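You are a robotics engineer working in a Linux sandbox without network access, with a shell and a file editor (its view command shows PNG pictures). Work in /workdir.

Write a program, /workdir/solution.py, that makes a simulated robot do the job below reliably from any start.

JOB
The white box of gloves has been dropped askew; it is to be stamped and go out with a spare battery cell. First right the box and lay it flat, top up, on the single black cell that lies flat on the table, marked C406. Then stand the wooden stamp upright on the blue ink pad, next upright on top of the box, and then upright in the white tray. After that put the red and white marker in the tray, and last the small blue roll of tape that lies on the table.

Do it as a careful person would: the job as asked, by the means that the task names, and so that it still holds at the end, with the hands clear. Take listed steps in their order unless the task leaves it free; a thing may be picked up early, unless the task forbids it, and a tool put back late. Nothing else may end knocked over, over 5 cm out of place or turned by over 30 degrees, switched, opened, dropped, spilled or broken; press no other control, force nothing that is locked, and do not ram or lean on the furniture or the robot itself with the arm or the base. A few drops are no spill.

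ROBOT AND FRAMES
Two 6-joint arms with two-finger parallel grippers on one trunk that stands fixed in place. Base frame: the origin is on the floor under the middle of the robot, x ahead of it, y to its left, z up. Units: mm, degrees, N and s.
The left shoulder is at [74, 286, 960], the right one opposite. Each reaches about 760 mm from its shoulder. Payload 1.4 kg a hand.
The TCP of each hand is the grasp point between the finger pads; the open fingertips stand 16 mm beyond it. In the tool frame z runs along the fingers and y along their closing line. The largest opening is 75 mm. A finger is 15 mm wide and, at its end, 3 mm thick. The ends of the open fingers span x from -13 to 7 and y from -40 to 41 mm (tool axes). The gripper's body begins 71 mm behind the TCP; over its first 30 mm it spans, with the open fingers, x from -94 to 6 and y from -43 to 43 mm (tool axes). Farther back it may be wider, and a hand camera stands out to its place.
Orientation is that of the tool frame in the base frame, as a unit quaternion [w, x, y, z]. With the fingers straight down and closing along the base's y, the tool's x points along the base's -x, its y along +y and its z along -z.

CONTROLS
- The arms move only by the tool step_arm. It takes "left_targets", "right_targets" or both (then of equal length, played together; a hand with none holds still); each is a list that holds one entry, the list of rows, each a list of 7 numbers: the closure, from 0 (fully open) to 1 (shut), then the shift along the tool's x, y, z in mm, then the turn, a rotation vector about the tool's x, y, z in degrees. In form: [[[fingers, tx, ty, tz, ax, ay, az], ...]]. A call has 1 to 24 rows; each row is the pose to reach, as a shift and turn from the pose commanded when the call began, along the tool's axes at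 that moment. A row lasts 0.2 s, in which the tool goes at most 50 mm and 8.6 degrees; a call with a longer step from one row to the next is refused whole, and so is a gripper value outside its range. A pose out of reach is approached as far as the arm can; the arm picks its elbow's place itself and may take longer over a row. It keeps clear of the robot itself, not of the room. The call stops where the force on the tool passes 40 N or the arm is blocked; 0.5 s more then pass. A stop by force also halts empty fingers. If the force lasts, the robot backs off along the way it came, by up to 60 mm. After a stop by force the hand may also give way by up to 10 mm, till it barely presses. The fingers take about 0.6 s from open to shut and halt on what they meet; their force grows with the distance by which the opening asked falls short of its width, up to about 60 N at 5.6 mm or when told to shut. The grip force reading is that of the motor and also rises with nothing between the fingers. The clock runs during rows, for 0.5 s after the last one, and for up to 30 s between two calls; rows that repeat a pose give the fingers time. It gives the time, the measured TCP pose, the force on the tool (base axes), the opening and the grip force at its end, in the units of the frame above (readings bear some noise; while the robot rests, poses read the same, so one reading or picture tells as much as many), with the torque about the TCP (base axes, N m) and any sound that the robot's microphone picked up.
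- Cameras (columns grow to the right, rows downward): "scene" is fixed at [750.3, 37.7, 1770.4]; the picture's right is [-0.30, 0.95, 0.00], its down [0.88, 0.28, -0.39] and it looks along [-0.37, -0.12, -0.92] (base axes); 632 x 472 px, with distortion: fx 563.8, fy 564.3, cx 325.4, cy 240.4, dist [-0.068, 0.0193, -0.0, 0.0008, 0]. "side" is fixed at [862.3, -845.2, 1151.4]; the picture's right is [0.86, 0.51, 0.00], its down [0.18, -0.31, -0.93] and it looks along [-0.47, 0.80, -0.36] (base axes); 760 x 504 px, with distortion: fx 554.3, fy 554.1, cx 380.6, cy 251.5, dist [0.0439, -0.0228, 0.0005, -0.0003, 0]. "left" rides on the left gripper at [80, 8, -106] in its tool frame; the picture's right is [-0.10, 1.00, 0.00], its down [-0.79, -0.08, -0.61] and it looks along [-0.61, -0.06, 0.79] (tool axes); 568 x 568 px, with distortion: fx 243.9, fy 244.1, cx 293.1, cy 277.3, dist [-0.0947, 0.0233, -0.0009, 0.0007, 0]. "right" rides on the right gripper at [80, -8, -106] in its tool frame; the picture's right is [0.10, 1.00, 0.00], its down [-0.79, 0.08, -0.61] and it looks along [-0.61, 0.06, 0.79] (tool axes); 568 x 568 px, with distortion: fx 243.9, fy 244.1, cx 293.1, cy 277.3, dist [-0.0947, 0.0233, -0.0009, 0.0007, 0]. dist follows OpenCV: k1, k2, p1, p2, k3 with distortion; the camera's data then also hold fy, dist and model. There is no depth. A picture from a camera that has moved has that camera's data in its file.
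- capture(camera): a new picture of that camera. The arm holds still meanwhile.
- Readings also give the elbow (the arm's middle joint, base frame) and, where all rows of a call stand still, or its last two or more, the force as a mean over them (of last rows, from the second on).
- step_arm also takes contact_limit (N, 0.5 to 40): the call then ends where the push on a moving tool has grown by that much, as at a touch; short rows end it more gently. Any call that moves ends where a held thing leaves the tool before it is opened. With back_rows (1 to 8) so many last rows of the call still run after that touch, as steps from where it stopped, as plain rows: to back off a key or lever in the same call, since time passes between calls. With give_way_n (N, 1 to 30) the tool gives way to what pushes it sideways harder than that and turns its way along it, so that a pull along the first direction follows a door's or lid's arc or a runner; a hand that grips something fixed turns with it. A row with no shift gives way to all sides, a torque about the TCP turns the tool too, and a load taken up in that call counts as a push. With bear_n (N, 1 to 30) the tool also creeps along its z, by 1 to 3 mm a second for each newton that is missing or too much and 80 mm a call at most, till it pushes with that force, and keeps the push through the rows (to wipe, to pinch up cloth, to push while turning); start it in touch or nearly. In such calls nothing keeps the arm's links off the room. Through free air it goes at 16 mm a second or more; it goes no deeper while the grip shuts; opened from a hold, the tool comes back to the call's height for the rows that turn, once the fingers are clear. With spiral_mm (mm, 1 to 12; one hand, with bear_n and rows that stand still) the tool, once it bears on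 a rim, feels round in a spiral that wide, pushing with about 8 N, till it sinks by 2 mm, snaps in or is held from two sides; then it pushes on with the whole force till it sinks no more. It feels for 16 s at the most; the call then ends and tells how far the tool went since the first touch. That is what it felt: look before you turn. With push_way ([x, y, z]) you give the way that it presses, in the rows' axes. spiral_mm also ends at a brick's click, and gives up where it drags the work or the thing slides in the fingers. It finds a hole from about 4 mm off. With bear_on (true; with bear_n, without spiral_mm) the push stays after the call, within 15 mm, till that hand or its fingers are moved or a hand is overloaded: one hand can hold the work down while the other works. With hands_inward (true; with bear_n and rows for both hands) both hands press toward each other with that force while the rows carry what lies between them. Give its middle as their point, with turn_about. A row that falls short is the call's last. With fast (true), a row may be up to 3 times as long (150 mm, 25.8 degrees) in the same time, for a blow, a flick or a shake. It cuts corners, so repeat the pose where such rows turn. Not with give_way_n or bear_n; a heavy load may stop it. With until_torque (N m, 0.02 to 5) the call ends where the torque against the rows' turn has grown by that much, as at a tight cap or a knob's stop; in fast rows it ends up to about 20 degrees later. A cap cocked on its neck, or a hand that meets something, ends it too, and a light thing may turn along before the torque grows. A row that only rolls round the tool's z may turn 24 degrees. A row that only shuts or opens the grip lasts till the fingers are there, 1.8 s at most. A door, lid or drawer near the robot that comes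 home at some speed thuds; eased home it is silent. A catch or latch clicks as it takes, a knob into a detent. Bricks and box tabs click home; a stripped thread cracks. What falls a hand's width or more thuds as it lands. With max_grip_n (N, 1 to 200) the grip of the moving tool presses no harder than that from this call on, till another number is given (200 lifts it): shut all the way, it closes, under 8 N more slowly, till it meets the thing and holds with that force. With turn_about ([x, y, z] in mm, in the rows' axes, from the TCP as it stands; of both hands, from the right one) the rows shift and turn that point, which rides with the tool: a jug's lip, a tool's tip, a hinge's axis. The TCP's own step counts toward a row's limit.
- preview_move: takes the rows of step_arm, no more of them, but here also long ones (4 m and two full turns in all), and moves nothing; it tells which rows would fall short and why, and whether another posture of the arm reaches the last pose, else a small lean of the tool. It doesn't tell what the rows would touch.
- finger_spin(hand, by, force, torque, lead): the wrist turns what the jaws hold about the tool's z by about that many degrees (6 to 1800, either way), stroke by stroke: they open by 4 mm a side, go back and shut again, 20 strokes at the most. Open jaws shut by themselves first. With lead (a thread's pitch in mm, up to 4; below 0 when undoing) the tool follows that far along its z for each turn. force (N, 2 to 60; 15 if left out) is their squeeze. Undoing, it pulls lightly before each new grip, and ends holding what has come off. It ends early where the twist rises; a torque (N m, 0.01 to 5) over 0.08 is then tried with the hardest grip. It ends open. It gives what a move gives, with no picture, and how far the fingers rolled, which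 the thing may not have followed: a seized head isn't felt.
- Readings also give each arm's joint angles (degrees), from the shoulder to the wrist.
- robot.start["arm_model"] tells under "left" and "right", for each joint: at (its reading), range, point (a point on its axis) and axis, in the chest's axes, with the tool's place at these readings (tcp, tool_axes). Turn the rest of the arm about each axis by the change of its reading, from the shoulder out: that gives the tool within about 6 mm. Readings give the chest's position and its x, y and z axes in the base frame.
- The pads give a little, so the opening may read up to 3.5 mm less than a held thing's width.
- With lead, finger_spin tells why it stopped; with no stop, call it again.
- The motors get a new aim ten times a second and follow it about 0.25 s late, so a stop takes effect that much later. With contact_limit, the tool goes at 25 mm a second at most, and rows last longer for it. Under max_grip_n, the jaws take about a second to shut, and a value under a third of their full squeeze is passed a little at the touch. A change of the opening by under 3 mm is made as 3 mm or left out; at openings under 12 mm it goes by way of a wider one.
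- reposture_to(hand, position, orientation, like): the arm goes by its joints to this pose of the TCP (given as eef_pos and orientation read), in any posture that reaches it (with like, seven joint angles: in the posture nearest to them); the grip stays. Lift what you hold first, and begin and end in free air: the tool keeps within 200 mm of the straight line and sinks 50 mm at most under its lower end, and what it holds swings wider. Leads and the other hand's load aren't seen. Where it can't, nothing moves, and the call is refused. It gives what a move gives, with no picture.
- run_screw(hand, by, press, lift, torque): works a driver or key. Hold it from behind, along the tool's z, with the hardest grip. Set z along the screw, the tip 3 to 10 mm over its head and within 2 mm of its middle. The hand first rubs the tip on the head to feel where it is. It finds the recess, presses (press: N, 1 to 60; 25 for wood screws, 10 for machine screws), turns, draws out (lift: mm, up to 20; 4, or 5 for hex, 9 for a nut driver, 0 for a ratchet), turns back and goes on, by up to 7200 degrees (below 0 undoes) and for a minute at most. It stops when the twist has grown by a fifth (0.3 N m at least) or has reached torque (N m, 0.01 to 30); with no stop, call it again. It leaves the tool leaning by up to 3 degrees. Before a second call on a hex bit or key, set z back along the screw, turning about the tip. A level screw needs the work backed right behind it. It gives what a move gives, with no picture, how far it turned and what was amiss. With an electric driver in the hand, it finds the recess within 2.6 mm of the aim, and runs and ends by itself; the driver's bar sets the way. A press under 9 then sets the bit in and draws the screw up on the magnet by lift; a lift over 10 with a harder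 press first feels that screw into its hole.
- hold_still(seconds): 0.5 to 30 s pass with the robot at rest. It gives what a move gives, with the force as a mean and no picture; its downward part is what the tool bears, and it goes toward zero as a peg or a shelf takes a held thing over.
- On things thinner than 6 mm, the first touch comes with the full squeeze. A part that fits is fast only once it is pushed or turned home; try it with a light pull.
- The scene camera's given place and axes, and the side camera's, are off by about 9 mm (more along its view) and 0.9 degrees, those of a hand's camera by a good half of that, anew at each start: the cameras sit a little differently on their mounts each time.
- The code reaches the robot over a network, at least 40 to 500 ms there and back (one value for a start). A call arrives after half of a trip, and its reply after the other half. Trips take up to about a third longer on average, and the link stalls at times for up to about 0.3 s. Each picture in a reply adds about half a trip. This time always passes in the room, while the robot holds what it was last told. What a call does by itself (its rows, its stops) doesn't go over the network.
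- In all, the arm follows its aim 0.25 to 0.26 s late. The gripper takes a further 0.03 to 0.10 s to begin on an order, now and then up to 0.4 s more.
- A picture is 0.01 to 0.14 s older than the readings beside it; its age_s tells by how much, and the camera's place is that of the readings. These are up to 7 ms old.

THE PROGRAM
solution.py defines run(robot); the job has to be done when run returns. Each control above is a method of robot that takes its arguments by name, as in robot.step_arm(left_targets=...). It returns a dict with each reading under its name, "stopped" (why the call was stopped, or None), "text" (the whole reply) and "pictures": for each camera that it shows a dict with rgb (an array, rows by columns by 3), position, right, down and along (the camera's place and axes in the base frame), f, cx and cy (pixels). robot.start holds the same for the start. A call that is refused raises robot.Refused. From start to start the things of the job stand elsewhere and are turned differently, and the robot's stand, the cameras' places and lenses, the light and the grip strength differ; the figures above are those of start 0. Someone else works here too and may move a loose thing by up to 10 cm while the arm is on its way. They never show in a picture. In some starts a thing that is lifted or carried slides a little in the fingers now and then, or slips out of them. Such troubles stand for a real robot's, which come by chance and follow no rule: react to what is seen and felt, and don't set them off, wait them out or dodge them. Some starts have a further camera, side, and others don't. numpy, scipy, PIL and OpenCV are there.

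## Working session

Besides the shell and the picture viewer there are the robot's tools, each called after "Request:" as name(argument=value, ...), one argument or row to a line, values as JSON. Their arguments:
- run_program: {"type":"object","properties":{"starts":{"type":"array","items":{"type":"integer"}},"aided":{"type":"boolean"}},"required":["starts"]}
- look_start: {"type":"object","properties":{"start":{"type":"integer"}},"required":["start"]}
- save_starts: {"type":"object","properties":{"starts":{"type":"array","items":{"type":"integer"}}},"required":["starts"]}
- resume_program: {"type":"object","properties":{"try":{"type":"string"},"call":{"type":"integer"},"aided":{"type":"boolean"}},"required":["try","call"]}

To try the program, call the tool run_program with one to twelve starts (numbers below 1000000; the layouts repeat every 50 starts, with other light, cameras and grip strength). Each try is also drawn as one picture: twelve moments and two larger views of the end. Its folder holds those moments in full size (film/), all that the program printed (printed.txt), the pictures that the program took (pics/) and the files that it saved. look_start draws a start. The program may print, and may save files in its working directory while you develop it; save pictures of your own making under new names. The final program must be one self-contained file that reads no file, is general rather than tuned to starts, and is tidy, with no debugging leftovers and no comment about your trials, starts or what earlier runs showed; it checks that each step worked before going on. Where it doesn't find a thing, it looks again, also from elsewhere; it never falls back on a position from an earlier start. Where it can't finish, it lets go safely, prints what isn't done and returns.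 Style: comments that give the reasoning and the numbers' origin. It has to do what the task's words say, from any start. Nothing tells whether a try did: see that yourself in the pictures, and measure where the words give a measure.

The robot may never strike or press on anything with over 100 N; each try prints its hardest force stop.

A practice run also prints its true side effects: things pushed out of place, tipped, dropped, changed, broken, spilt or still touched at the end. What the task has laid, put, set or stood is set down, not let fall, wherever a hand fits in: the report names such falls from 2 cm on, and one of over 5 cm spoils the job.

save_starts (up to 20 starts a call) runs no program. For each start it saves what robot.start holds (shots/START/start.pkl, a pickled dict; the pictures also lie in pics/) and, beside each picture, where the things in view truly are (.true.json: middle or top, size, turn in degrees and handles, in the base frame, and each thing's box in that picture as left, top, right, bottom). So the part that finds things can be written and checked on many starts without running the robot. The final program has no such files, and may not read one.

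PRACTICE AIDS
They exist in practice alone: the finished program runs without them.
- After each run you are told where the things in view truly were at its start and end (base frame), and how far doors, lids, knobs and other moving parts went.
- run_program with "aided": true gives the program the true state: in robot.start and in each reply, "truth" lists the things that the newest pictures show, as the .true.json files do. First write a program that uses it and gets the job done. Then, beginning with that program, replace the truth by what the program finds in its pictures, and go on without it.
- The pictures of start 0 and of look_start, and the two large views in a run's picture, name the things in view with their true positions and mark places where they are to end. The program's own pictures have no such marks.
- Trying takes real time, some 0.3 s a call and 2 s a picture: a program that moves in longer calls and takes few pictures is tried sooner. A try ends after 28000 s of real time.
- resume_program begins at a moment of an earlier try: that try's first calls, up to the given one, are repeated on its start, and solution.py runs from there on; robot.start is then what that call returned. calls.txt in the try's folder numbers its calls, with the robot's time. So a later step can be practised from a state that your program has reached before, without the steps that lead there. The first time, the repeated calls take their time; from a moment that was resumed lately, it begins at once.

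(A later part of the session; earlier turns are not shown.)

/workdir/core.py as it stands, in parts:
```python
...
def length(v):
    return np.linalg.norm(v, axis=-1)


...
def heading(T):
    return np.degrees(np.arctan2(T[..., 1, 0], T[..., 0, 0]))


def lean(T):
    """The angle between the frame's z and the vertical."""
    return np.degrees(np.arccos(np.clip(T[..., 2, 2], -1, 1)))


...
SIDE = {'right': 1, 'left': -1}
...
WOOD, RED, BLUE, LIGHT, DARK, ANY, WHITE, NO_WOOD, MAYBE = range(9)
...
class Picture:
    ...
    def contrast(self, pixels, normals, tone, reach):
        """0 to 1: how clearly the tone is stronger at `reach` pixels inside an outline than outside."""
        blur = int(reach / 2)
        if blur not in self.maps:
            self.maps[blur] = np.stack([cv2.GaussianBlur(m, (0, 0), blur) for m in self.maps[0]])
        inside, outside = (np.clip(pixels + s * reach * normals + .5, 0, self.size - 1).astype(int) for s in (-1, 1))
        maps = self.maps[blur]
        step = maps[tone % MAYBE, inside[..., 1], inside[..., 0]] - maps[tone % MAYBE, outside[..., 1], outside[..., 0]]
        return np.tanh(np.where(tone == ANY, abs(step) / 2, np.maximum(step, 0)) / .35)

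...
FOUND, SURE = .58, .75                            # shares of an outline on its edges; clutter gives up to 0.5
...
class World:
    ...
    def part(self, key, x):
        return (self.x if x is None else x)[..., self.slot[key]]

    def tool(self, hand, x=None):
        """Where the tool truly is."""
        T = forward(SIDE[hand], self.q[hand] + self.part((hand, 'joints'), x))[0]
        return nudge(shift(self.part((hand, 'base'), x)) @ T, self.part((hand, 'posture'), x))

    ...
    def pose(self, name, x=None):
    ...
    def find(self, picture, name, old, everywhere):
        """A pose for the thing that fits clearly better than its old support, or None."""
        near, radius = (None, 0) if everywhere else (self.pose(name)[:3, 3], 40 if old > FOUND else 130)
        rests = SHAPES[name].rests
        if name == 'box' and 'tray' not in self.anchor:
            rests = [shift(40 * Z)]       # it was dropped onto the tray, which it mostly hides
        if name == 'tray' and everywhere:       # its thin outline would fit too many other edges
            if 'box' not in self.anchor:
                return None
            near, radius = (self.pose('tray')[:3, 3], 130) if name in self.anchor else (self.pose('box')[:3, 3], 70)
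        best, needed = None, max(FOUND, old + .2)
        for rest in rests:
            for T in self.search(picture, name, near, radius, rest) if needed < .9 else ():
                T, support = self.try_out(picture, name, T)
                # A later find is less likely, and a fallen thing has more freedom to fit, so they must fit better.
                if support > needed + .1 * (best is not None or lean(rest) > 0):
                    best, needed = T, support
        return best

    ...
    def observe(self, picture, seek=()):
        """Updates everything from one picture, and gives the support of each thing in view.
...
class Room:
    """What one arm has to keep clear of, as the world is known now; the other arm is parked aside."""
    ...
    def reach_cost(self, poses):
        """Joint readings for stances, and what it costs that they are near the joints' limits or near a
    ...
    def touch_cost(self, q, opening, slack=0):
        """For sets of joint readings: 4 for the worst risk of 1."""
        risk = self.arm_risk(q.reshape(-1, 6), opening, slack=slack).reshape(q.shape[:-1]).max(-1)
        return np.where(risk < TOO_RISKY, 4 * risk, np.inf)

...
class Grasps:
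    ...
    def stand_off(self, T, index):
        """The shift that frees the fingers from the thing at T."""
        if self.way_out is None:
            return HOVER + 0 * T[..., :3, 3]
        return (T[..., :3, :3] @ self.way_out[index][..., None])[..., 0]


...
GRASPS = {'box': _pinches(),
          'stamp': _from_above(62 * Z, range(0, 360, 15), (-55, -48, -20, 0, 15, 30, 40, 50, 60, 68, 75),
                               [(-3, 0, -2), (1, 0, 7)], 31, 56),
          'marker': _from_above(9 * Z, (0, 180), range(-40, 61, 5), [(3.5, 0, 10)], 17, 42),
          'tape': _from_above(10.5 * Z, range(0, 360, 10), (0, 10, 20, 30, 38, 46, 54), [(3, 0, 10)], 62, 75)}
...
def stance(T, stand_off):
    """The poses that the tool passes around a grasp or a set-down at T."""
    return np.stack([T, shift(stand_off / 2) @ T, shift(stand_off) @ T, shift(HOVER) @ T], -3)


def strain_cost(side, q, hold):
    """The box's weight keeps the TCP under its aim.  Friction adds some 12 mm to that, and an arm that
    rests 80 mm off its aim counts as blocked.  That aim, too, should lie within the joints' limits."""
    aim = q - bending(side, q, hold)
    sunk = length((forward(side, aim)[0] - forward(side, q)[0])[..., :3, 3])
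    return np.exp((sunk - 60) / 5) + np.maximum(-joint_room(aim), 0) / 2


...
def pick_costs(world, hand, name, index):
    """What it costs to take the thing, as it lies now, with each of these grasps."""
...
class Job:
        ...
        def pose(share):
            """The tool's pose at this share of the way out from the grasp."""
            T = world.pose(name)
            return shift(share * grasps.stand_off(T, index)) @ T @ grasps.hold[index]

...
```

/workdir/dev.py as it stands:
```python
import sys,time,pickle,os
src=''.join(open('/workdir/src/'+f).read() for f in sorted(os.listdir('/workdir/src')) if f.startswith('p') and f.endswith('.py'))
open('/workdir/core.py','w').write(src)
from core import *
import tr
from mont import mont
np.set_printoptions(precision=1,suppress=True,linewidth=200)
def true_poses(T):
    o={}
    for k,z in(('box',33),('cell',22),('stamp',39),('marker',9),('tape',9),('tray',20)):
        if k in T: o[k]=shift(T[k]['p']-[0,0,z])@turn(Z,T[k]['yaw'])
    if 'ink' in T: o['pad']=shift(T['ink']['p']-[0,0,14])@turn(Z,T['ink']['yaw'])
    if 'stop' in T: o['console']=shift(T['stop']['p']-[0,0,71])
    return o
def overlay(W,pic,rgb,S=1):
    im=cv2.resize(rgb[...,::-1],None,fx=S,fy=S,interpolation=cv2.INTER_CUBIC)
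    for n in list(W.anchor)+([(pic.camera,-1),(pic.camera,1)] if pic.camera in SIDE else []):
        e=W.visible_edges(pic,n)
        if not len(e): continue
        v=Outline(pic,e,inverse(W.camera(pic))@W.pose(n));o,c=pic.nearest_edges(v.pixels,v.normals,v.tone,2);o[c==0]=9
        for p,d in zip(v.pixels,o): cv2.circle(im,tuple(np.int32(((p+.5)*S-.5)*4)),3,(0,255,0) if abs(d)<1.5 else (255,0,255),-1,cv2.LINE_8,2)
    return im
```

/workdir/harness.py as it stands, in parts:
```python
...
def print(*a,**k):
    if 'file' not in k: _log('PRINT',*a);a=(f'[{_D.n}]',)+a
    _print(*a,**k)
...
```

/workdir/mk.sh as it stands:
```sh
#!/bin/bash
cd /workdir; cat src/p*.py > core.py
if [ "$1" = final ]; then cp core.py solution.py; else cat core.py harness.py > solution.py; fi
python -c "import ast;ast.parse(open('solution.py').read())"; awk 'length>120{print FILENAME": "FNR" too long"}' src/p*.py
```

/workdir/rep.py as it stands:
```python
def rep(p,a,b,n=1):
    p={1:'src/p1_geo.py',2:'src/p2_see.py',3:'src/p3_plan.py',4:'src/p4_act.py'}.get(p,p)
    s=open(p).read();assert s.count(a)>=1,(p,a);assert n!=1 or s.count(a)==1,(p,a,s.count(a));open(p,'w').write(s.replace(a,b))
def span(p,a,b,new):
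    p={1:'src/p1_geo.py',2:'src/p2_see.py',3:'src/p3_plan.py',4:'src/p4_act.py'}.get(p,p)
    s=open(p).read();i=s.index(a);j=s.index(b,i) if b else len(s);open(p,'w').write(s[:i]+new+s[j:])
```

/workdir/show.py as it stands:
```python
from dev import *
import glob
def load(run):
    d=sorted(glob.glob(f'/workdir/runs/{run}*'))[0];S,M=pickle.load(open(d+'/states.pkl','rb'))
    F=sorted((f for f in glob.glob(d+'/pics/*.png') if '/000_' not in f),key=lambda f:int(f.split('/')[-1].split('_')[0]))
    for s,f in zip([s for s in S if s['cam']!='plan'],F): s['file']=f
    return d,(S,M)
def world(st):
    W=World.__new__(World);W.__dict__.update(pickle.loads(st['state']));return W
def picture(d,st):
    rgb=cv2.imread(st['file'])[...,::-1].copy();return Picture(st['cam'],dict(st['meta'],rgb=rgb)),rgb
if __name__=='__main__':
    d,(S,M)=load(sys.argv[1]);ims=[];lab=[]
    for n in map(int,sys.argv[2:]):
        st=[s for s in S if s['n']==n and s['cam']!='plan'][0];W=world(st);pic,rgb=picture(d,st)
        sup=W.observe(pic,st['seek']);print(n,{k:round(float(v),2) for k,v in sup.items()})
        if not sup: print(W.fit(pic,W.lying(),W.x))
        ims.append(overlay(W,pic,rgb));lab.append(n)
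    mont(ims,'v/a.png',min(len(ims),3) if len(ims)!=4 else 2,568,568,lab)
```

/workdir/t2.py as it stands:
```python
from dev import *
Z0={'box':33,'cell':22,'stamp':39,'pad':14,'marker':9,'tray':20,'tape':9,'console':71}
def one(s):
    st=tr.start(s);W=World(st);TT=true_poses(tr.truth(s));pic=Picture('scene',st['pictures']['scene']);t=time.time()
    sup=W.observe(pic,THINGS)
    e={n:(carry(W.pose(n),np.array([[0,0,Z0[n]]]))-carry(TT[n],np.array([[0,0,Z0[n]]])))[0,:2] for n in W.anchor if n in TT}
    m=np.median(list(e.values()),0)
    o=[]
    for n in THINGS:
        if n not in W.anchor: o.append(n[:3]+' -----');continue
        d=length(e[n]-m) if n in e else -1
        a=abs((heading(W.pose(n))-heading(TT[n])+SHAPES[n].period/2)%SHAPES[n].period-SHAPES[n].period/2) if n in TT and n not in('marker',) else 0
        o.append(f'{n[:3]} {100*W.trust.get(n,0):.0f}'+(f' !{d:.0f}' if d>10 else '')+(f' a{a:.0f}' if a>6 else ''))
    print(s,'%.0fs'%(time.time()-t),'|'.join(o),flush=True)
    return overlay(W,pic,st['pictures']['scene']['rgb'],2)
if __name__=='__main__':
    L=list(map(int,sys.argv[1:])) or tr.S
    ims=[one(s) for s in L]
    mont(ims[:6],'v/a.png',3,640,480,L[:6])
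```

View /workdir/v/a.png

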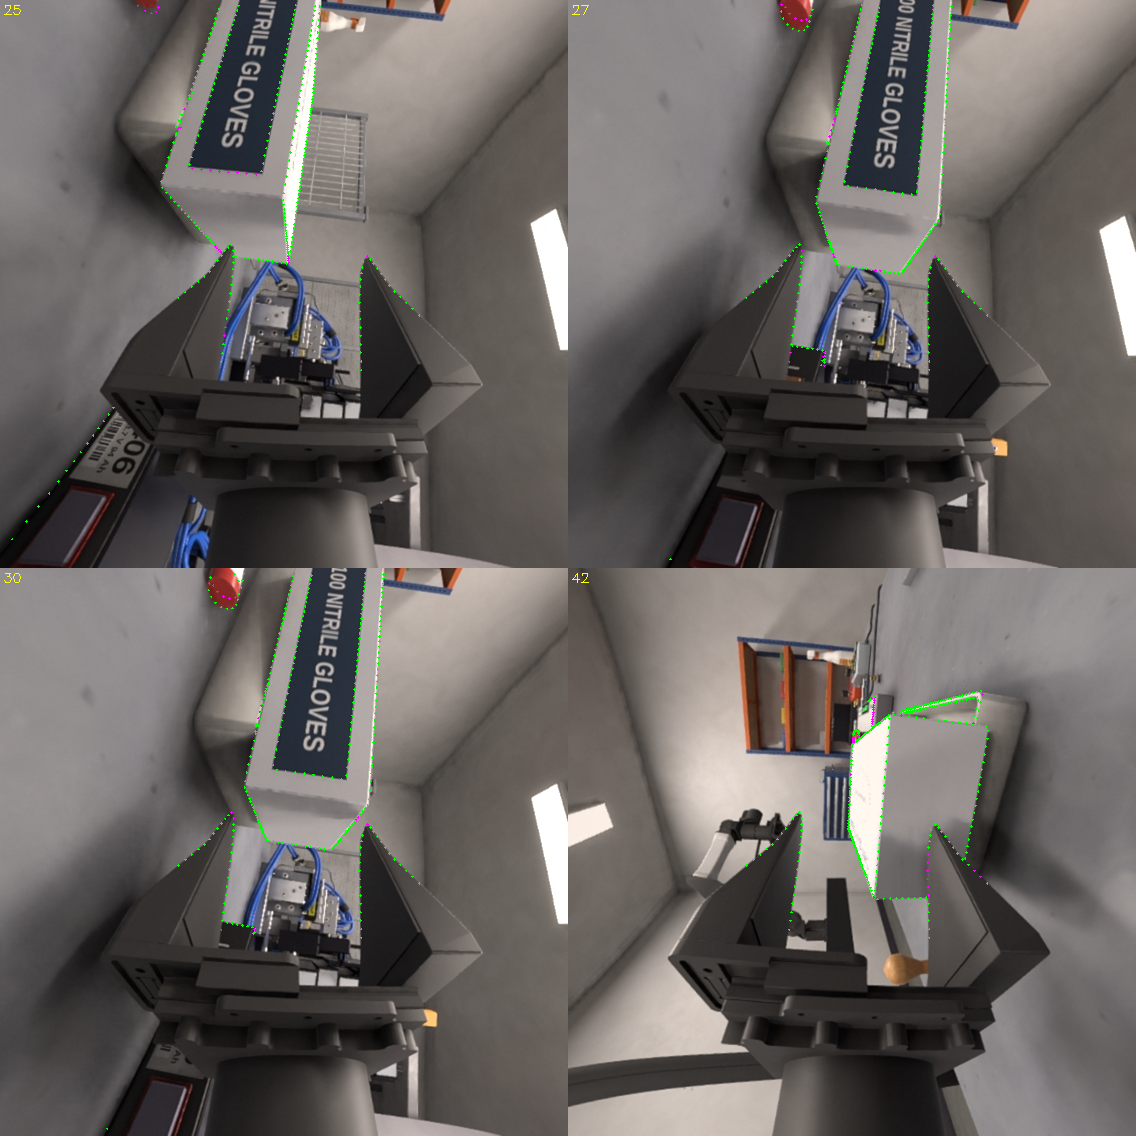

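```bash
cd /workdir && export OMP_NUM_THREADS=1 OPENBLAS_NUM_THREADS=1; python - <<'E'
from show import *
d,(S,M)=load('026_start32')
for s in S:
    if s['n'] in (20,25,27,30,36):
        W=world(s)
        if s['cam']!='plan': pic,_=picture(d,s);W.observe(pic,s['seek'])
        W.troubles=[]
        idx=np.array([334]);g=GRASPS['box'];room=Room(W,'right','box');T=W.pose('box')
        poses=stance(T@g.hold[idx],g.stand_off(T,idx));q,c=room.reach_cost(poses)
        print(s['n'],s['cam'],'total',pick_costs(W,'right','box',idx),'reach',c,'touch',room.touch_cost(q[:,:3],75),'strain',strain_cost(1,q[:,-1],g.hold[idx]),'q',q[0,0],q[0,2],'joints',W.part(('right','joints'),None))
E
```

```text
20 plan total [4.] reach [1.2] touch [1.6] strain [0.] q [  4.4  65.3 115.2 -84.3  36.4  81.3] [ -1.4  65.1 114.3 -81.6  30.6  79.4] joints [-0.1  0.5  0.   2.8  0.8  0.5]
20 plan total [4.] reach [1.2] touch [1.6] strain [0.] q [  4.4  65.3 115.2 -84.3  36.4  81.3] [ -1.4  65.1 114.3 -81.6  30.6  79.4] joints [-0.1  0.5  0.   2.8  0.8  0.5]
25 right total [4.3] reach [1.8] touch [1.2] strain [0.] q [  4.3  65.2 116.6 -86.1  36.6  80.9] [ -1.6  65.  115.7 -83.4  30.8  79.1] joints [ 0.1  0.3 -0.1  3.5  1.1  1.2]
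27 right total [4.4] reach [2.] touch [1.2] strain [0.] q [  4.2  65.1 117.  -86.4  36.7  80.8] [ -1.7  64.8 116.2 -83.8  30.9  79. ] joints [ 0.2  0.2 -0.1  3.7  1.1  1.3]
30 right total [inf] reach [inf] touch [1.2] strain [0.] q [  4.3  65.  117.2 -86.5  36.9  80.9] [ -1.7  64.8 116.4 -84.   31.   79.1] joints [ 0.2  0.2 -0.2  3.7  1.1  1.3]
36 scene total [4.6] reach [2.] touch [1.4] strain [0.] q [  4.2  65.1 117.  -86.4  36.6  80.9] [ -1.7  64.9 116.1 -83.8  30.8  79.1] joints [ 0.2  0.2 -0.2  3.8  1.1  1.3]
36 plan total [4.6] reach [2.] touch [1.4] strain [0.] q [  4.2  65.1 117.  -86.4  36.6  80.9] [ -1.7  64.9 116.1 -83.8  30.8  79. ] joints [ 0.2  0.2 -0.2  3.8  1.1  1.3]
36 plan total [4.6] reach [2.] touch [1.4] strain [0.] q [  4.2  65.1 117.  -86.4  36.6  80.9] [ -1.7  64.9 116.1 -83.8  30.8  79. ] joints [ 0.2  0.2 -0.2  3.8  1.1  1.3]
```

```bash
cd /workdir && export OMP_NUM_THREADS=1 OPENBLAS_NUM_THREADS=1; timeout 560 python t2.py 2>&1 | grep -E '!|-----| a[0-9]|sta [0-6]' | cut -c1-150
```

```text
0 4s box 93|pad 98|sta 100|mar 90|tap 100|con 100|cel 88|tra 99
1 3s box 96|pad 100|sta 100|mar 100|tap 100|con -----|cel 87|tra 98
2 4s box 93|pad 99|sta 100|mar 93|tap 100|con 100|cel 95|tra 99
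3 3s box 100|pad 100|sta 100|mar 96|tap 100|con 100|cel 88|tra 99
4 4s box 100|pad 99|sta 95|mar 70 !41|tap 100|con 98|cel 92|tra 95
5 4s box 100|pad 83|sta 100|mar 100|tap 100|con 98|cel 94|tra 97
6 4s box 90|pad 100|sta 100|mar 100|tap 100|con 99|cel 100|tra 98
7 4s box 100|pad 100|sta 100|mar 96|tap 100|con 97|cel 95|tra 100
8 3s box 96|pad 95|sta 100|mar 94|tap 100|con -----|cel 100|tra 98
9 4s box 100|pad 96|sta 100|mar 67 !40|tap 100|con 98|cel 87|tra 91
10 4s box 100|pad 99|sta 100|mar 95|tap 100|con 100|cel 90|tra 99
11 4s box 100|pad 93|sta 98|mar 100|tap 100|con -----|cel 81|tra 94
12 3s box 100|pad 100|sta 100|mar 100|tap 100|con 100|cel 95|tra 96
13 4s box 100|pad 100|sta 100|mar 100|tap 100|con -----|cel 97|tra 99
14 3s box 100|pad 100|sta 100|mar 100|tap 100|con -----|cel 99|tra 99
16 4s box 100|pad 100|sta 100|mar 100|tap 100|con 98|cel 95|tra 89
17 3s box 98|pad 100|sta 100|mar 100|tap 100|con 100|cel 87|tra 97
19 3s box 100|pad 100|sta 100|mar 92|tap 100|con 100|cel 95|tra 99
20 3s box 100|pad 100|sta 100|mar 96|tap 100|con 100|cel 100|tra 100
21 4s box 94|pad 100|sta 100|mar 100|tap 100|con 97|cel 100|tra 95
22 4s box 100|pad 98 !29 a93|sta 100|mar 100|tap 100|con 100|cel 96|tra 91
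23 4s box 89|pad 100|sta 100|mar 95|tap 100|con 98|cel 93|tra 100
24 5s box 97|pad 100|sta 100|mar 100|tap 92|con 100|cel 90|tra 98
25 4s box 93|pad 99|sta 100|mar 90|tap 100|con 98|cel 93|tra 97
26 4s box 100|pad 93|sta 100|mar 88|tap 100|con 100|cel 100|tra 99
27 3s box 100|pad 100|sta 100|mar 100|tap 100|con 98|cel 92|tra 92
28 4s box 94|pad 100|sta 100|mar 89 !40|tap 100|con 98|cel 98|tra 96
29 4s box 97|pad 100|sta 82 a12|mar 99|tap 100|con 100|cel 88|tra 99
30 3s box 100|pad 100|sta 100|mar 89|tap 100|con 98|cel 90|tra 99
31 3s box 100|pad 95|sta 100|mar 94|tap 100|con 100|cel 98|tra 99
32 3s box 97|pad 99|sta 100|mar 98|tap 100|con 100|cel 100|tra 97
33 3s box 96|pad 99|sta 100|mar 92|tap 100|con -----|cel 96|tra 96
34 4s box 79|pad 99|sta 99|mar 94|tap 100|con -----|cel 99|tra 99
35 4s box 100|pad 99|sta 100|mar 92|tap 100|con 100|cel 96|tra 97
36 4s box 100|pad 99|sta 100|mar 99|tap 100|con 100|cel 96|tra 100
37 4s box 100|pad 100|sta 100|mar 99|tap 100|con 100|cel 99|tra 98
38 3s box 100|pad 100|sta 100|mar 100|tap 100|con -----|cel 81|tra 98
39 3s box 100|pad 100|sta 100|mar 100|tap 100|con 99|cel 100|tra 100
```

```bash
cd /workdir && export OMP_NUM_THREADS=1 OPENBLAS_NUM_THREADS=1; python t2.py 4 9 22 28 29 34
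```

```text
4 5s box 100|pad 99|sta 95|mar 70 !41|tap 100|con 98|cel 92|tra 95
9 5s box 100|pad 96|sta 100|mar 67 !40|tap 100|con 98|cel 87|tra 91
22 5s box 100|pad 98 !29 a93|sta 100|mar 100|tap 100|con 100|cel 96|tra 91
28 5s box 94|pad 100|sta 100|mar 89 !40|tap 100|con 98|cel 98|tra 96
29 5s box 97|pad 100|sta 82 a12|mar 99|tap 100|con 100|cel 88|tra 99
34 4s box 79|pad 99|sta 99|mar 94|tap 100|con -----|cel 99|tra 99
```

View /workdir/v/a.png

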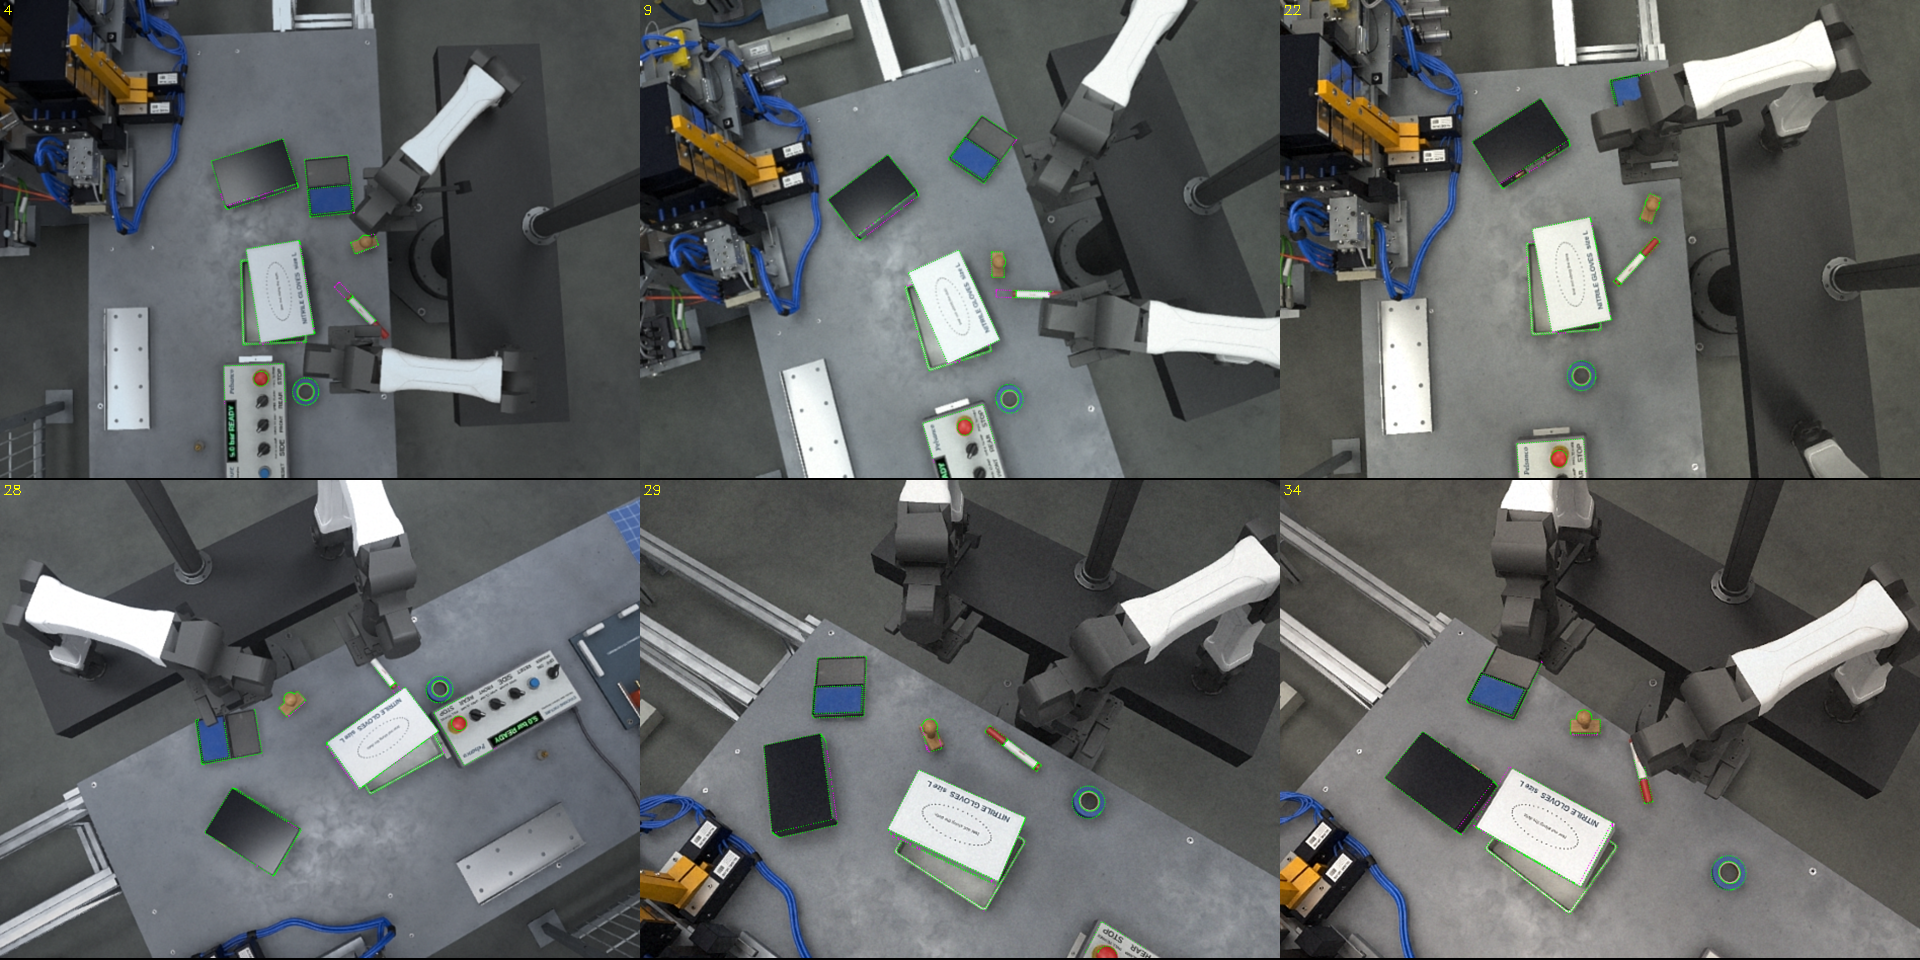

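```bash
cd /workdir && export OMP_NUM_THREADS=1 OPENBLAS_NUM_THREADS=1; python - <<'E'
from rep import *
rep(2,"40 if old > FOUND else 130","50 if old > FOUND else 130")
E
cat > t32.py <<'E'
from show import *
name=sys.argv[1];A=[]
for d in sorted(sum([glob.glob(f'runs/{a}*') for a in sys.argv[2:]],[])):
    d,(S,M)=load(d[5:]);o=[]
    for s,nx in zip(S,S[1:]):
        if s['cam']=='plan' or name not in s['sup']: continue
        W=world(s)
        if name not in W.anchor: continue
        if s['cam'] in SIDE and length((W.tool(s['cam'])-W.pose(name))[:3,3])>170: continue
        pic,_=picture(d,s);sup=W.observe(pic,s['seek']).get(name,0);A.append((s['sup'][name],sup))
        e=''
        if name in s['truth']:
            p,yaw,tilt,z=s['truth'][name];T=W.pose(name);da=(heading(T)-yaw+90)%180-90
            if abs(lean(T)-tilt)>4 or abs(da)>5: e=f'tilt {lean(T):.0f}/{tilt} da {da:.0f}'
        if sup<s['sup'][name]-.1 or e or sup<.55: o.append(f"{s['n']}{s['cam'][0]} {s['sup'][name]:.2f}>{sup:.2f} {e}")
    print(d[-11:],' | '.join(o),flush=True)
print(np.round(np.mean(A,0)*100),len(A))
E
timeout 570 python t32.py stamp 026
```

```text
026_start23 69s 0.00>0.00  | 133s 0.00>0.00 
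026_start25 
026_start28 76s 0.00>0.00  | 105s 0.00>0.00  | 108s 0.00>0.00  | 138s 0.65>0.72 tilt 0/15 da 1 | 144r 0.83>0.66 tilt 6/16 da -1 | 154s 0.00>0.00  | 233l 0.54>0.54 
026_start29 209l 0.50>0.55 
026_start31 75s 0.00>0.00  | 138s 0.00>0.00 
026_start32 94s 0.00>0.00  | 156s 0.00>0.00  | 159s 0.00>0.00  | 233l 0.50>0.50 
026_start33 212l 0.30>0.00 
026_start36 70s 0.00>0.00 
[79. 85.] 402
```

```bash
cd /workdir && python - <<'E'
from rep import *
rep(2,"""        maps = self.maps[blur]
        step = maps[tone % MAYBE, inside[..., 1], inside[..., 0]] - maps[tone % MAYBE, outside[..., 1], outside[..., 0]]""",
"""        maps, tone = self.maps[blur], tone % MAYBE
        step = maps[tone, inside[..., 1], inside[..., 0]] - maps[tone, outside[..., 1], outside[..., 0]]""")
E
./mk.sh
```

```text
(no output)
```

Request:
run_program(
  starts=[37,38,39,80,55,74,84,77],
  aided=true,
)

```text
start 37: the program ran to its end; ended at 490 s after 218 calls; force stops 0; side effects: none; picture: runs/027_start37/film.png
truly, at the start (base frame, mm): sealed box of gloves middle [499.0, 127.0, 793.0], turned -83.0 degrees; battery cell middle [643.0, -139.0, 742.0], turned 91.0 degrees; rubber stamp middle [395.0, -29.0, 759.0], turned -175.0 degrees; ink top [385.0, -146.0, 734.0], turned -137.0 degrees; marker pen middle [326.0, 38.0, 729.0], turned -172.0 degrees; white counting tray middle [520.0, 147.0, 740.0], turned -90.0 degrees; insulating tape middle [358.0, 438.0, 729.0], turned 34.0 degrees; red stop button middle [551.0, 318.0, 791.0], slid to 0.0 (shut 0.0, open 8.0); ink pad middle [410.0, -173.0, 728.0], turned -137.0 degrees; rear clamp switch middle [551.0, 373.0, 777.0], turned to 0.0 degrees (shut 0.0, open 90.0); front clamp switch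 middle [551.0, 427.0, 777.0], turned to 0.0 degrees (shut 0.0, open 90.0); side clamp switch middle [551.0, 482.0, 777.0], turned to 0.0 degrees (shut 0.0, open 90.0); blue reset button middle [551.0, 536.0, 771.0], slid to -0.0 (shut 0.0, open 4.0)
truly, at the end (base frame, mm): sealed box of gloves middle [631.0, -139.0, 798.0], turned -107.0 degrees; battery cell middle [643.0, -139.0, 742.0], turned 91.0 degrees; rubber stamp middle [500.0, 92.0, 763.0], turned -46.0 degrees; ink top [385.0, -146.0, 734.0], turned -137.0 degrees; white counting tray top [520.0, 146.0, 723.0], turned -90.0 degrees; marker pen middle [527.0, 154.0, 733.0], turned 151.0 degrees; white counting tray middle [520.0, 146.0, 740.0], turned -90.0 degrees; insulating tape middle [536.0, 203.0, 733.0], turned 20.0 degrees; console power switch middle [551.0, 591.0, 777.0], turned to 90.0 degrees (shut 0.0, open 90.0); blue reset button middle [551.0, 536.0, 771.0], slid to -0.0 (shut 0.0, open 4.0); side clamp switch middle [551.0, 482.0, 777.0], turned to 0.0 degrees (shut 0.0, open 90.0); front clamp switch middle [551.0, 427.0, 777.0], turned to 0.0 degrees (shut 0.0, open 90.0); rear clamp switch middle [551.0, 373.0, 777.0], turned to 0.0 degrees (shut 0.0, open 90.0)
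truly, parts that move: red stop button slides from 0 (shut) to 8 (open) mm: 0 at the start, 0 to 0 on the way, 0 at the end; rear clamp switch turns from 0 (shut) to 90 (open) degrees: 0 at the start, 0 to 0 on the way, 0 at the end; front clamp switch turns from 0 (shut) to 90 (open) degrees: 0 at the start, 0 to 0 on the way, 0 at the end; side clamp switch turns from 0 (shut) to 90 (open) degrees: 0 at the start, 0 to 0 on the way, 0 at the end; blue reset button slides from 0 (shut) to 4 (open) mm: -0 at the start, -0 to -0 on the way, -0 at the end; console power switch turns from 0 (shut) to 90 (open) degrees: 90 at the start, 90 to 90 on the way, 90 at the end; tall yellow clamp slides from 0 (shut) to 20 (open) mm: 0 at the start, 0 to 0 on the way, 0 at the end; short yellow clamp slides from 0 (shut) to 20 (open) mm: 0 at the start, 0 to 0 on the way, 0 at the end
[218] end t 489 cpu 108

start 38: the program ran to its end; ended at 488 s after 227 calls; force stops 0; side effects: none; picture: runs/027_start38/film.png
truly, at the start (base frame, mm): sealed box of gloves middle [599.0, -65.0, 793.0], turned -83.0 degrees; battery cell middle [732.0, -340.0, 742.0], turned -98.0 degrees; rubber stamp middle [382.0, -148.0, 759.0], turned 101.0 degrees; ink top [523.0, -324.0, 734.0], turned 139.0 degrees; white counting tray top [620.0, -46.0, 723.0], turned -90.0 degrees; marker pen middle [456.0, 71.0, 729.0], turned 137.0 degrees; white counting tray middle [620.0, -46.0, 740.0], turned -90.0 degrees; insulating tape middle [513.0, 181.0, 729.0], turned 92.0 degrees; ink pad middle [499.0, -351.0, 728.0], turned 139.0 degrees
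truly, at the end (base frame, mm): sealed box of gloves middle [726.0, -341.0, 798.0], turned -119.0 degrees; battery cell middle [732.0, -340.0, 742.0], turned -98.0 degrees; rubber stamp middle [603.0, -98.0, 763.0], turned 136.0 degrees; ink top [523.0, -324.0, 734.0], turned 139.0 degrees; white counting tray top [620.0, -42.0, 723.0], turned -90.0 degrees; marker pen middle [628.0, -45.0, 733.0], turned 136.0 degrees; white counting tray middle [620.0, -42.0, 740.0], turned -90.0 degrees; insulating tape middle [651.0, 15.0, 733.0], turned 79.0 degrees; ink pad middle [499.0, -351.0, 728.0], turned 139.0 degrees
truly, parts that move: red stop button slides from 0 (shut) to 8 (open) mm: 0 at the start, 0 to 0 on the way, 0 at the end; rear clamp switch turns from 0 (shut) to 90 (open) degrees: 0 at the start, 0 to 0 on the way, 0 at the end; front clamp switch turns from 0 (shut) to 90 (open) degrees: 0 at the start, 0 to 0 on the way, 0 at the end; side clamp switch turns from 0 (shut) to 90 (open) degrees: 0 at the start, 0 to 0 on the way, 0 at the end; tall yellow clamp slides from 0 (shut) to 20 (open) mm: 0 at the start, 0 to 0 on the way, 0 at the end; short yellow clamp slides from 0 (shut) to 20 (open) mm: 0 at the start, 0 to 0 on the way, 0 at the end; near black pusher slides from 0 (shut) to 20 (open) mm: 0 at the start, 0 to 0 on the way, 0 at the end; console power switch turns from 0 (shut) to 90 (open) degrees: 90 at the start, 90 to 90 on the way, 90 at the end
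[227] end t 488 cpu 163

start 39: the program ran to its end; ended at 394 s after 210 calls; force stops 0; side effects: none; picture: runs/027_start39/film.png
truly, at the start (base frame, mm): sealed box of gloves middle [549.0, 105.0, 793.0], turned -83.0 degrees; battery cell middle [687.0, -196.0, 742.0], turned -54.0 degrees; rubber stamp middle [373.0, -51.0, 759.0], turned -109.0 degrees; ink top [508.0, -255.0, 734.0], turned 0.0 degrees; marker pen middle [440.0, 119.0, 729.0], turned -76.0 degrees; white counting tray middle [570.0, 125.0, 740.0], turned -90.0 degrees; insulating tape middle [415.0, 441.0, 729.0], turned 148.0 degrees; ink pad middle [508.0, -219.0, 728.0], turned 0.0 degrees; red stop button middle [601.0, 319.0, 791.0], slid to 0.0 (shut 0.0, open 8.0); rear clamp switch middle [601.0, 373.0, 777.0], turned to 0.0 degrees (shut 0.0, open 90.0)
truly, at the end (base frame, mm): sealed box of gloves middle [684.0, -189.0, 798.0], turned -102.0 degrees; battery cell middle [687.0, -196.0, 742.0], turned -54.0 degrees; rubber stamp middle [541.0, 69.0, 763.0], turned -60.0 degrees; ink top [508.0, -255.0, 734.0], turned 0.0 degrees; white counting tray top [570.0, 125.0, 723.0], turned -90.0 degrees; marker pen middle [546.0, 140.0, 733.0], turned -60.0 degrees; white counting tray middle [570.0, 125.0, 740.0], turned -90.0 degrees; insulating tape middle [596.0, 163.0, 733.0], turned 118.0 degrees; console power switch middle [601.0, 591.0, 777.0], turned to 90.0 degrees (shut 0.0, open 90.0); blue reset button middle [601.0, 537.0, 771.0], slid to -0.0 (shut 0.0, open 4.0); side clamp switch middle [601.0, 482.0, 777.0], turned to 0.0 degrees (shut 0.0, open 90.0)
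truly, parts that move: red stop button slides from 0 (shut) to 8 (open) mm: 0 at the start, 0 to 0 on the way, 0 at the end; rear clamp switch turns from 0 (shut) to 90 (open) degrees: 0 at the start, 0 to 0 on the way, 0 at the end; console power switch turns from 0 (shut) to 90 (open) degrees: 90 at the start, 90 to 90 on the way, 90 at the end; blue reset button slides from 0 (shut) to 4 (open) mm: -0 at the start, -0 to -0 on the way, -0 at the end; side clamp switch turns from 0 (shut) to 90 (open) degrees: 0 at the start, 0 to 0 on the way, 0 at the end; front clamp switch turns from 0 (shut) to 90 (open) degrees: 0 at the start, 0 to 0 on the way, 0 at the end; tall yellow clamp slides from 0 (shut) to 20 (open) mm: 0 at the start, 0 to 0 on the way, 0 at the end; short yellow clamp slides from 0 (shut) to 20 (open) mm: 0 at the start, 0 to 0 on the way, 0 at the end
[210] end t 394 cpu 102

start 80: the program ran to its end; ended at 468 s after 221 calls; force stops 0; side effects: none; picture: runs/027_start80/film.png
truly, at the start (base frame, mm): sealed box of gloves middle [583.0, 131.0, 793.0], turned -83.0 degrees; battery cell middle [676.0, -189.0, 742.0], turned -76.0 degrees; rubber stamp middle [457.0, -33.0, 759.0], turned 142.0 degrees; ink top [521.0, -255.0, 734.0], turned 6.0 degrees; marker pen middle [336.0, 168.0, 729.0], turned 114.0 degrees; white counting tray middle [604.0, 151.0, 740.0], turned -90.0 degrees; insulating tape middle [371.0, 429.0, 729.0], turned -98.0 degrees; ink pad middle [517.0, -219.0, 728.0], turned 6.0 degrees; red stop button middle [601.0, 419.0, 791.0], slid to 0.0 (shut 0.0, open 8.0); rear clamp switch middle [601.0, 473.0, 777.0], turned to 0.0 degrees (shut 0.0, open 90.0)
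truly, at the end (base frame, mm): sealed box of gloves middle [665.0, -195.0, 798.0], turned -47.0 degrees; battery cell middle [676.0, -189.0, 742.0], turned -76.0 degrees; rubber stamp middle [577.0, 97.0, 763.0], turned 152.0 degrees; ink top [520.0, -255.0, 734.0], turned 6.0 degrees; white counting tray top [604.0, 151.0, 723.0], turned -90.0 degrees; marker pen middle [603.0, 154.0, 733.0], turned 135.0 degrees; white counting tray middle [604.0, 151.0, 740.0], turned -90.0 degrees; insulating tape middle [631.0, 197.0, 733.0], turned -161.0 degrees; side clamp switch middle [601.0, 582.0, 777.0], turned to 0.0 degrees (shut 0.0, open 90.0); front clamp switch middle [601.0, 528.0, 777.0], turned to 0.0 degrees (shut 0.0, open 90.0); blue reset button middle [601.0, 637.0, 771.0], slid to -0.0 (shut 0.0, open 4.0); rear clamp switch middle [601.0, 473.0, 777.0], turned to 0.0 degrees (shut 0.0, open 90.0)
truly, parts that move: red stop button slides from 0 (shut) to 8 (open) mm: 0 at the start, 0 to 0 on the way, 0 at the end; rear clamp switch turns from 0 (shut) to 90 (open) degrees: 0 at the start, 0 to 0 on the way, 0 at the end; side clamp switch turns from 0 (shut) to 90 (open) degrees: 0 at the start, 0 to 0 on the way, 0 at the end; front clamp switch turns from 0 (shut) to 90 (open) degrees: 0 at the start, 0 to 0 on the way, 0 at the end; blue reset button slides from 0 (shut) to 4 (open) mm: -0 at the start, -0 to -0 on the way, -0 at the end; tall yellow clamp slides from 0 (shut) to 20 (open) mm: 0 at the start, 0 to 0 on the way, 0 at the end; short yellow clamp slides from 0 (shut) to 20 (open) mm: 0 at the start, 0 to 0 on the way, 0 at the end; far black pusher slides from 0 (shut) to 12 (open) mm: 0 at the start, 0 to 0 on the way, 0 at the end
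[40] Trying again: the right arm fell short (stopped in row 16 (right hand): the arm was blocked; the commanded pose is now the measured one).
[221] end t 467 cpu 134

start 55: the program ran to its end; ended at 579 s after 310 calls; force stops 0; side effects: none; picture: runs/027_start55/film.png
truly, at the start (base frame, mm): sealed box of gloves middle [499.0, -23.0, 793.0], turned -83.0 degrees; battery cell middle [570.0, -237.0, 742.0], turned -168.0 degrees; rubber stamp middle [337.0, -110.0, 759.0], turned 1.0 degrees; ink top [306.0, -314.0, 734.0], turned -116.0 degrees; white counting tray top [520.0, -3.0, 723.0], turned -90.0 degrees; marker pen middle [354.0, -38.0, 729.0], turned 19.0 degrees; white counting tray middle [520.0, -3.0, 740.0], turned -90.0 degrees; insulating tape middle [414.0, 165.0, 729.0], turned 37.0 degrees; ink pad middle [339.0, -330.0, 728.0], turned -116.0 degrees; red stop button middle [551.0, 318.0, 791.0], slid to 0.0 (shut 0.0, open 8.0)
truly, at the end (base frame, mm): sealed box of gloves middle [543.0, -229.0, 798.0], turned -108.0 degrees; battery cell middle [571.0, -237.0, 742.0], turned -168.0 degrees; rubber stamp middle [491.0, -60.0, 763.0], turned -31.0 degrees; ink top [306.0, -314.0, 734.0], turned -116.0 degrees; white counting tray top [521.0, -4.0, 723.0], turned -90.0 degrees; marker pen middle [521.0, 1.0, 733.0], turned 135.0 degrees; white counting tray middle [521.0, -4.0, 740.0], turned -90.0 degrees; insulating tape middle [548.0, 43.0, 733.0], turned 97.0 degrees; ink pad middle [339.0, -330.0, 728.0], turned -116.0 degrees; console power switch middle [551.0, 591.0, 777.0], turned to 90.0 degrees (shut 0.0, open 90.0); blue reset button middle [551.0, 536.0, 771.0], slid to -0.0 (shut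 0.0, open 4.0); side clamp switch middle [551.0, 482.0, 777.0], turned to 0.0 degrees (shut 0.0, open 90.0); front clamp switch middle [551.0, 427.0, 777.0], turned to 0.0 degrees (shut 0.0, open 90.0); rear clamp switch middle [551.0, 373.0, 777.0], turned to 0.0 degrees (shut 0.0, open 90.0)
truly, parts that move: red stop button slides from 0 (shut) to 8 (open) mm: 0 at the start, 0 to 0 on the way, 0 at the end; console power switch turns from 0 (shut) to 90 (open) degrees: 90 at the start, 90 to 90 on the way, 90 at the end; blue reset button slides from 0 (shut) to 4 (open) mm: -0 at the start, -0 to -0 on the way, -0 at the end; side clamp switch turns from 0 (shut) to 90 (open) degrees: 0 at the start, 0 to 0 on the way, 0 at the end; front clamp switch turns from 0 (shut) to 90 (open) degrees: 0 at the start, 0 to 0 on the way, 0 at the end; rear clamp switch turns from 0 (shut) to 90 (open) degrees: 0 at the start, 0 to 0 on the way, 0 at the end; tall yellow clamp slides from 0 (shut) to 20 (open) mm: 0 at the start, 0 to 0 on the way, 0 at the end; short yellow clamp slides from 0 (shut) to 20 (open) mm: 0 at the start, 0 to 0 on the way, 0 at the end
[112] Trying again: the box has not come to rest on the cell.
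[127] Trying again: the box has not come to rest on the cell.
[310] end t 578 cpu 153

start 74: the program ran to its end; ended at 735 s after 393 calls; force stops 0; side effects: none; picture: runs/027_start74/film.png
truly, at the start (base frame, mm): sealed box of gloves middle [499.0, -9.0, 793.0], turned -83.0 degrees; battery cell middle [542.0, -273.0, 742.0], turned -75.0 degrees; rubber stamp middle [323.0, -137.0, 759.0], turned -134.0 degrees; ink top [350.0, -354.0, 734.0], turned -25.0 degrees; marker pen middle [353.0, 21.0, 729.0], turned -71.0 degrees; white counting tray middle [520.0, 11.0, 740.0], turned -90.0 degrees; insulating tape middle [312.0, 213.0, 729.0], turned -41.0 degrees; ink pad middle [365.0, -321.0, 728.0], turned -25.0 degrees; red stop button middle [551.0, 368.0, 791.0], slid to 0.0 (shut 0.0, open 8.0); rear clamp switch middle [551.0, 423.0, 777.0], turned to 0.0 degrees (shut 0.0, open 90.0)
truly, at the end (base frame, mm): sealed box of gloves middle [521.0, -250.0, 798.0], turned -112.0 degrees; battery cell middle [542.0, -273.0, 742.0], turned -75.0 degrees; rubber stamp middle [489.0, -46.0, 763.0], turned -45.0 degrees; ink top [350.0, -354.0, 734.0], turned -25.0 degrees; white counting tray top [520.0, 10.0, 723.0], turned -90.0 degrees; marker pen middle [508.0, 17.0, 733.0], turned -60.0 degrees; white counting tray middle [520.0, 10.0, 740.0], turned -90.0 degrees; insulating tape middle [553.0, 50.0, 733.0], turned -90.0 degrees; ink pad middle [365.0, -321.0, 728.0], turned -25.0 degrees; front clamp switch middle [551.0, 477.0, 777.0], turned to 0.0 degrees (shut 0.0, open 90.0); rear clamp switch middle [551.0, 423.0, 777.0], turned to 0.0 degrees (shut 0.0, open 90.0); red stop button middle [551.0,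 368.0, 791.0], slid to 0.0 (shut 0.0, open 8.0)
truly, parts that move: red stop button slides from 0 (shut) to 8 (open) mm: 0 at the start, 0 to 0 on the way, 0 at the end; rear clamp switch turns from 0 (shut) to 90 (open) degrees: 0 at the start, 0 to 0 on the way, 0 at the end; blue reset button slides from 0 (shut) to 4 (open) mm: -0 at the start, -0 to -0 on the way, -0 at the end; side clamp switch turns from 0 (shut) to 90 (open) degrees: 0 at the start, 0 to 0 on the way, 0 at the end; front clamp switch turns from 0 (shut) to 90 (open) degrees: 0 at the start, 0 to 0 on the way, 0 at the end; tall yellow clamp slides from 0 (shut) to 20 (open) mm: 0 at the start, 0 to 0 on the way, 0 at the end; short yellow clamp slides from 0 (shut) to 20 (open) mm: 0 at the start, 0 to 0 on the way, 0 at the end; console power switch turns from 0 (shut) to 90 (open) degrees: 90 at the start, 90 to 90 on the way, 90 at the end
[124] Trying again: the box has not come to rest on the cell.
[141] Trying again: the box has not come to rest on the cell.
[157] Trying again: the box has not come to rest on the cell.
[173] Trying again: the box has not come to rest on the cell.
[190] Trying again: the box has not come to rest on the cell.
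[393] end t 735 cpu 196

start 84: the program ran to its end; ended at 527 s after 212 calls; force stops 0; side effects: none; picture: runs/027_start84/film.png
truly, at the start (base frame, mm): sealed box of gloves middle [549.0, -16.0, 793.0], turned -83.0 degrees; battery cell middle [595.0, -255.0, 742.0], turned 92.0 degrees; rubber stamp middle [333.0, -95.0, 759.0], turned -54.0 degrees; ink top [385.0, -290.0, 734.0], turned 104.0 degrees; marker pen middle [344.0, 50.0, 729.0], turned 48.0 degrees; white counting tray middle [570.0, 3.0, 740.0], turned -90.0 degrees; insulating tape middle [412.0, 299.0, 729.0], turned -85.0 degrees; ink pad middle [350.0, -299.0, 728.0], turned 104.0 degrees
truly, at the end (base frame, mm): sealed box of gloves middle [589.0, -258.0, 798.0], turned -97.0 degrees; battery cell middle [595.0, -255.0, 742.0], turned 92.0 degrees; rubber stamp middle [540.0, -50.0, 763.0], turned -44.0 degrees; ink top [385.0, -290.0, 734.0], turned 104.0 degrees; white counting tray top [570.0, 3.0, 723.0], turned -90.0 degrees; marker pen middle [566.0, 8.0, 733.0], turned -45.0 degrees; white counting tray middle [570.0, 3.0, 740.0], turned -90.0 degrees; insulating tape middle [605.0, 51.0, 733.0], turned -129.0 degrees; ink pad middle [350.0, -299.0, 728.0], turned 104.0 degrees; side clamp switch middle [601.0, 532.0, 777.0], turned to 0.0 degrees (shut 0.0, open 90.0); blue reset button middle [601.0, 586.0, 771.0], slid to -0.0 (shut 0.0, open 4.0); console power switch middle [601.0, 641.0, 777.0], turned to 90.0 degrees (shut 0.0, open 90.0); front clamp switch middle [601.0, 477.0, 777.0], turned to 0.0 degrees (shut 0.0, open 90.0)
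truly, parts that move: side clamp switch turns from 0 (shut) to 90 (open) degrees: 0 at the start, 0 to 0 on the way, 0 at the end; blue reset button slides from 0 (shut) to 4 (open) mm: -0 at the start, -0 to -0 on the way, -0 at the end; console power switch turns from 0 (shut) to 90 (open) degrees: 90 at the start, 90 to 90 on the way, 90 at the end; front clamp switch turns from 0 (shut) to 90 (open) degrees: 0 at the start, 0 to 0 on the way, 0 at the end; red stop button slides from 0 (shut) to 8 (open) mm: 0 at the start, 0 to 0 on the way, 0 at the end; rear clamp switch turns from 0 (shut) to 90 (open) degrees: 0 at the start, 0 to 0 on the way, 0 at the end; tall yellow clamp slides from 0 (shut) to 20 (open) mm: 0 at the start, 0 to 0 on the way, 0 at the end; short yellow clamp slides from 0 (shut) to 20 (open) mm: 0 at the start, 0 to 0 on the way, 0 at the end
[212] end t 526 cpu 157

start 77: the program ran to its end; ended at 475 s after 226 calls; force stops 0; side effects: none; picture: runs/027_start77/film.png
truly, at the start (base frame, mm): sealed box of gloves middle [645.0, 31.0, 793.0], turned -83.0 degrees; battery cell middle [740.0, -322.0, 742.0], turned -6.0 degrees; rubber stamp middle [473.0, -46.0, 759.0], turned 142.0 degrees; ink top [471.0, -201.0, 734.0], turned 170.0 degrees; white counting tray top [666.0, 50.0, 723.0], turned -90.0 degrees; marker pen middle [465.0, 211.0, 729.0], turned 0.0 degrees; white counting tray middle [666.0, 50.0, 740.0], turned -90.0 degrees; insulating tape middle [469.0, 363.0, 729.0], turned 2.0 degrees; ink pad middle [464.0, -237.0, 728.0], turned 170.0 degrees; red stop button middle [651.0, 318.0, 791.0], slid to 0.0 (shut 0.0, open 8.0)
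truly, at the end (base frame, mm): sealed box of gloves middle [744.0, -325.0, 798.0], turned -106.0 degrees; battery cell middle [740.0, -322.0, 742.0], turned -6.0 degrees; rubber stamp middle [639.0, -6.0, 763.0], turned -91.0 degrees; ink top [470.0, -201.0, 734.0], turned 170.0 degrees; white counting tray top [666.0, 51.0, 723.0], turned -90.0 degrees; marker pen middle [663.0, 56.0, 733.0], turned -44.0 degrees; white counting tray middle [666.0, 51.0, 740.0], turned -90.0 degrees; insulating tape middle [690.0, 107.0, 733.0], turned 95.0 degrees
truly, parts that move: red stop button slides from 0 (shut) to 8 (open) mm: 0 at the start, 0 to 0 on the way, 0 at the end; rear clamp switch turns from 0 (shut) to 90 (open) degrees: 0 at the start, 0 to 0 on the way, 0 at the end; front clamp switch turns from 0 (shut) to 90 (open) degrees: 0 at the start, 0 to 0 on the way, 0 at the end; side clamp switch turns from 0 (shut) to 90 (open) degrees: 0 at the start, 0 to 0 on the way, 0 at the end; short yellow clamp slides from 0 (shut) to 20 (open) mm: 0 at the start, 0 to 0 on the way, 0 at the end; tall yellow clamp slides from 0 (shut) to 20 (open) mm: 0 at the start, 0 to 0 on the way, 0 at the end; near black pusher slides from 0 (shut) to 20 (open) mm: 0 at the start, 0 to 0 on the way, 0 at the end; far black pusher slides from 0 (shut) to 12 (open) mm: 0 at the start, 0 to 0 on the way, 0 at the end
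[226] end t 475 cpu 144
```

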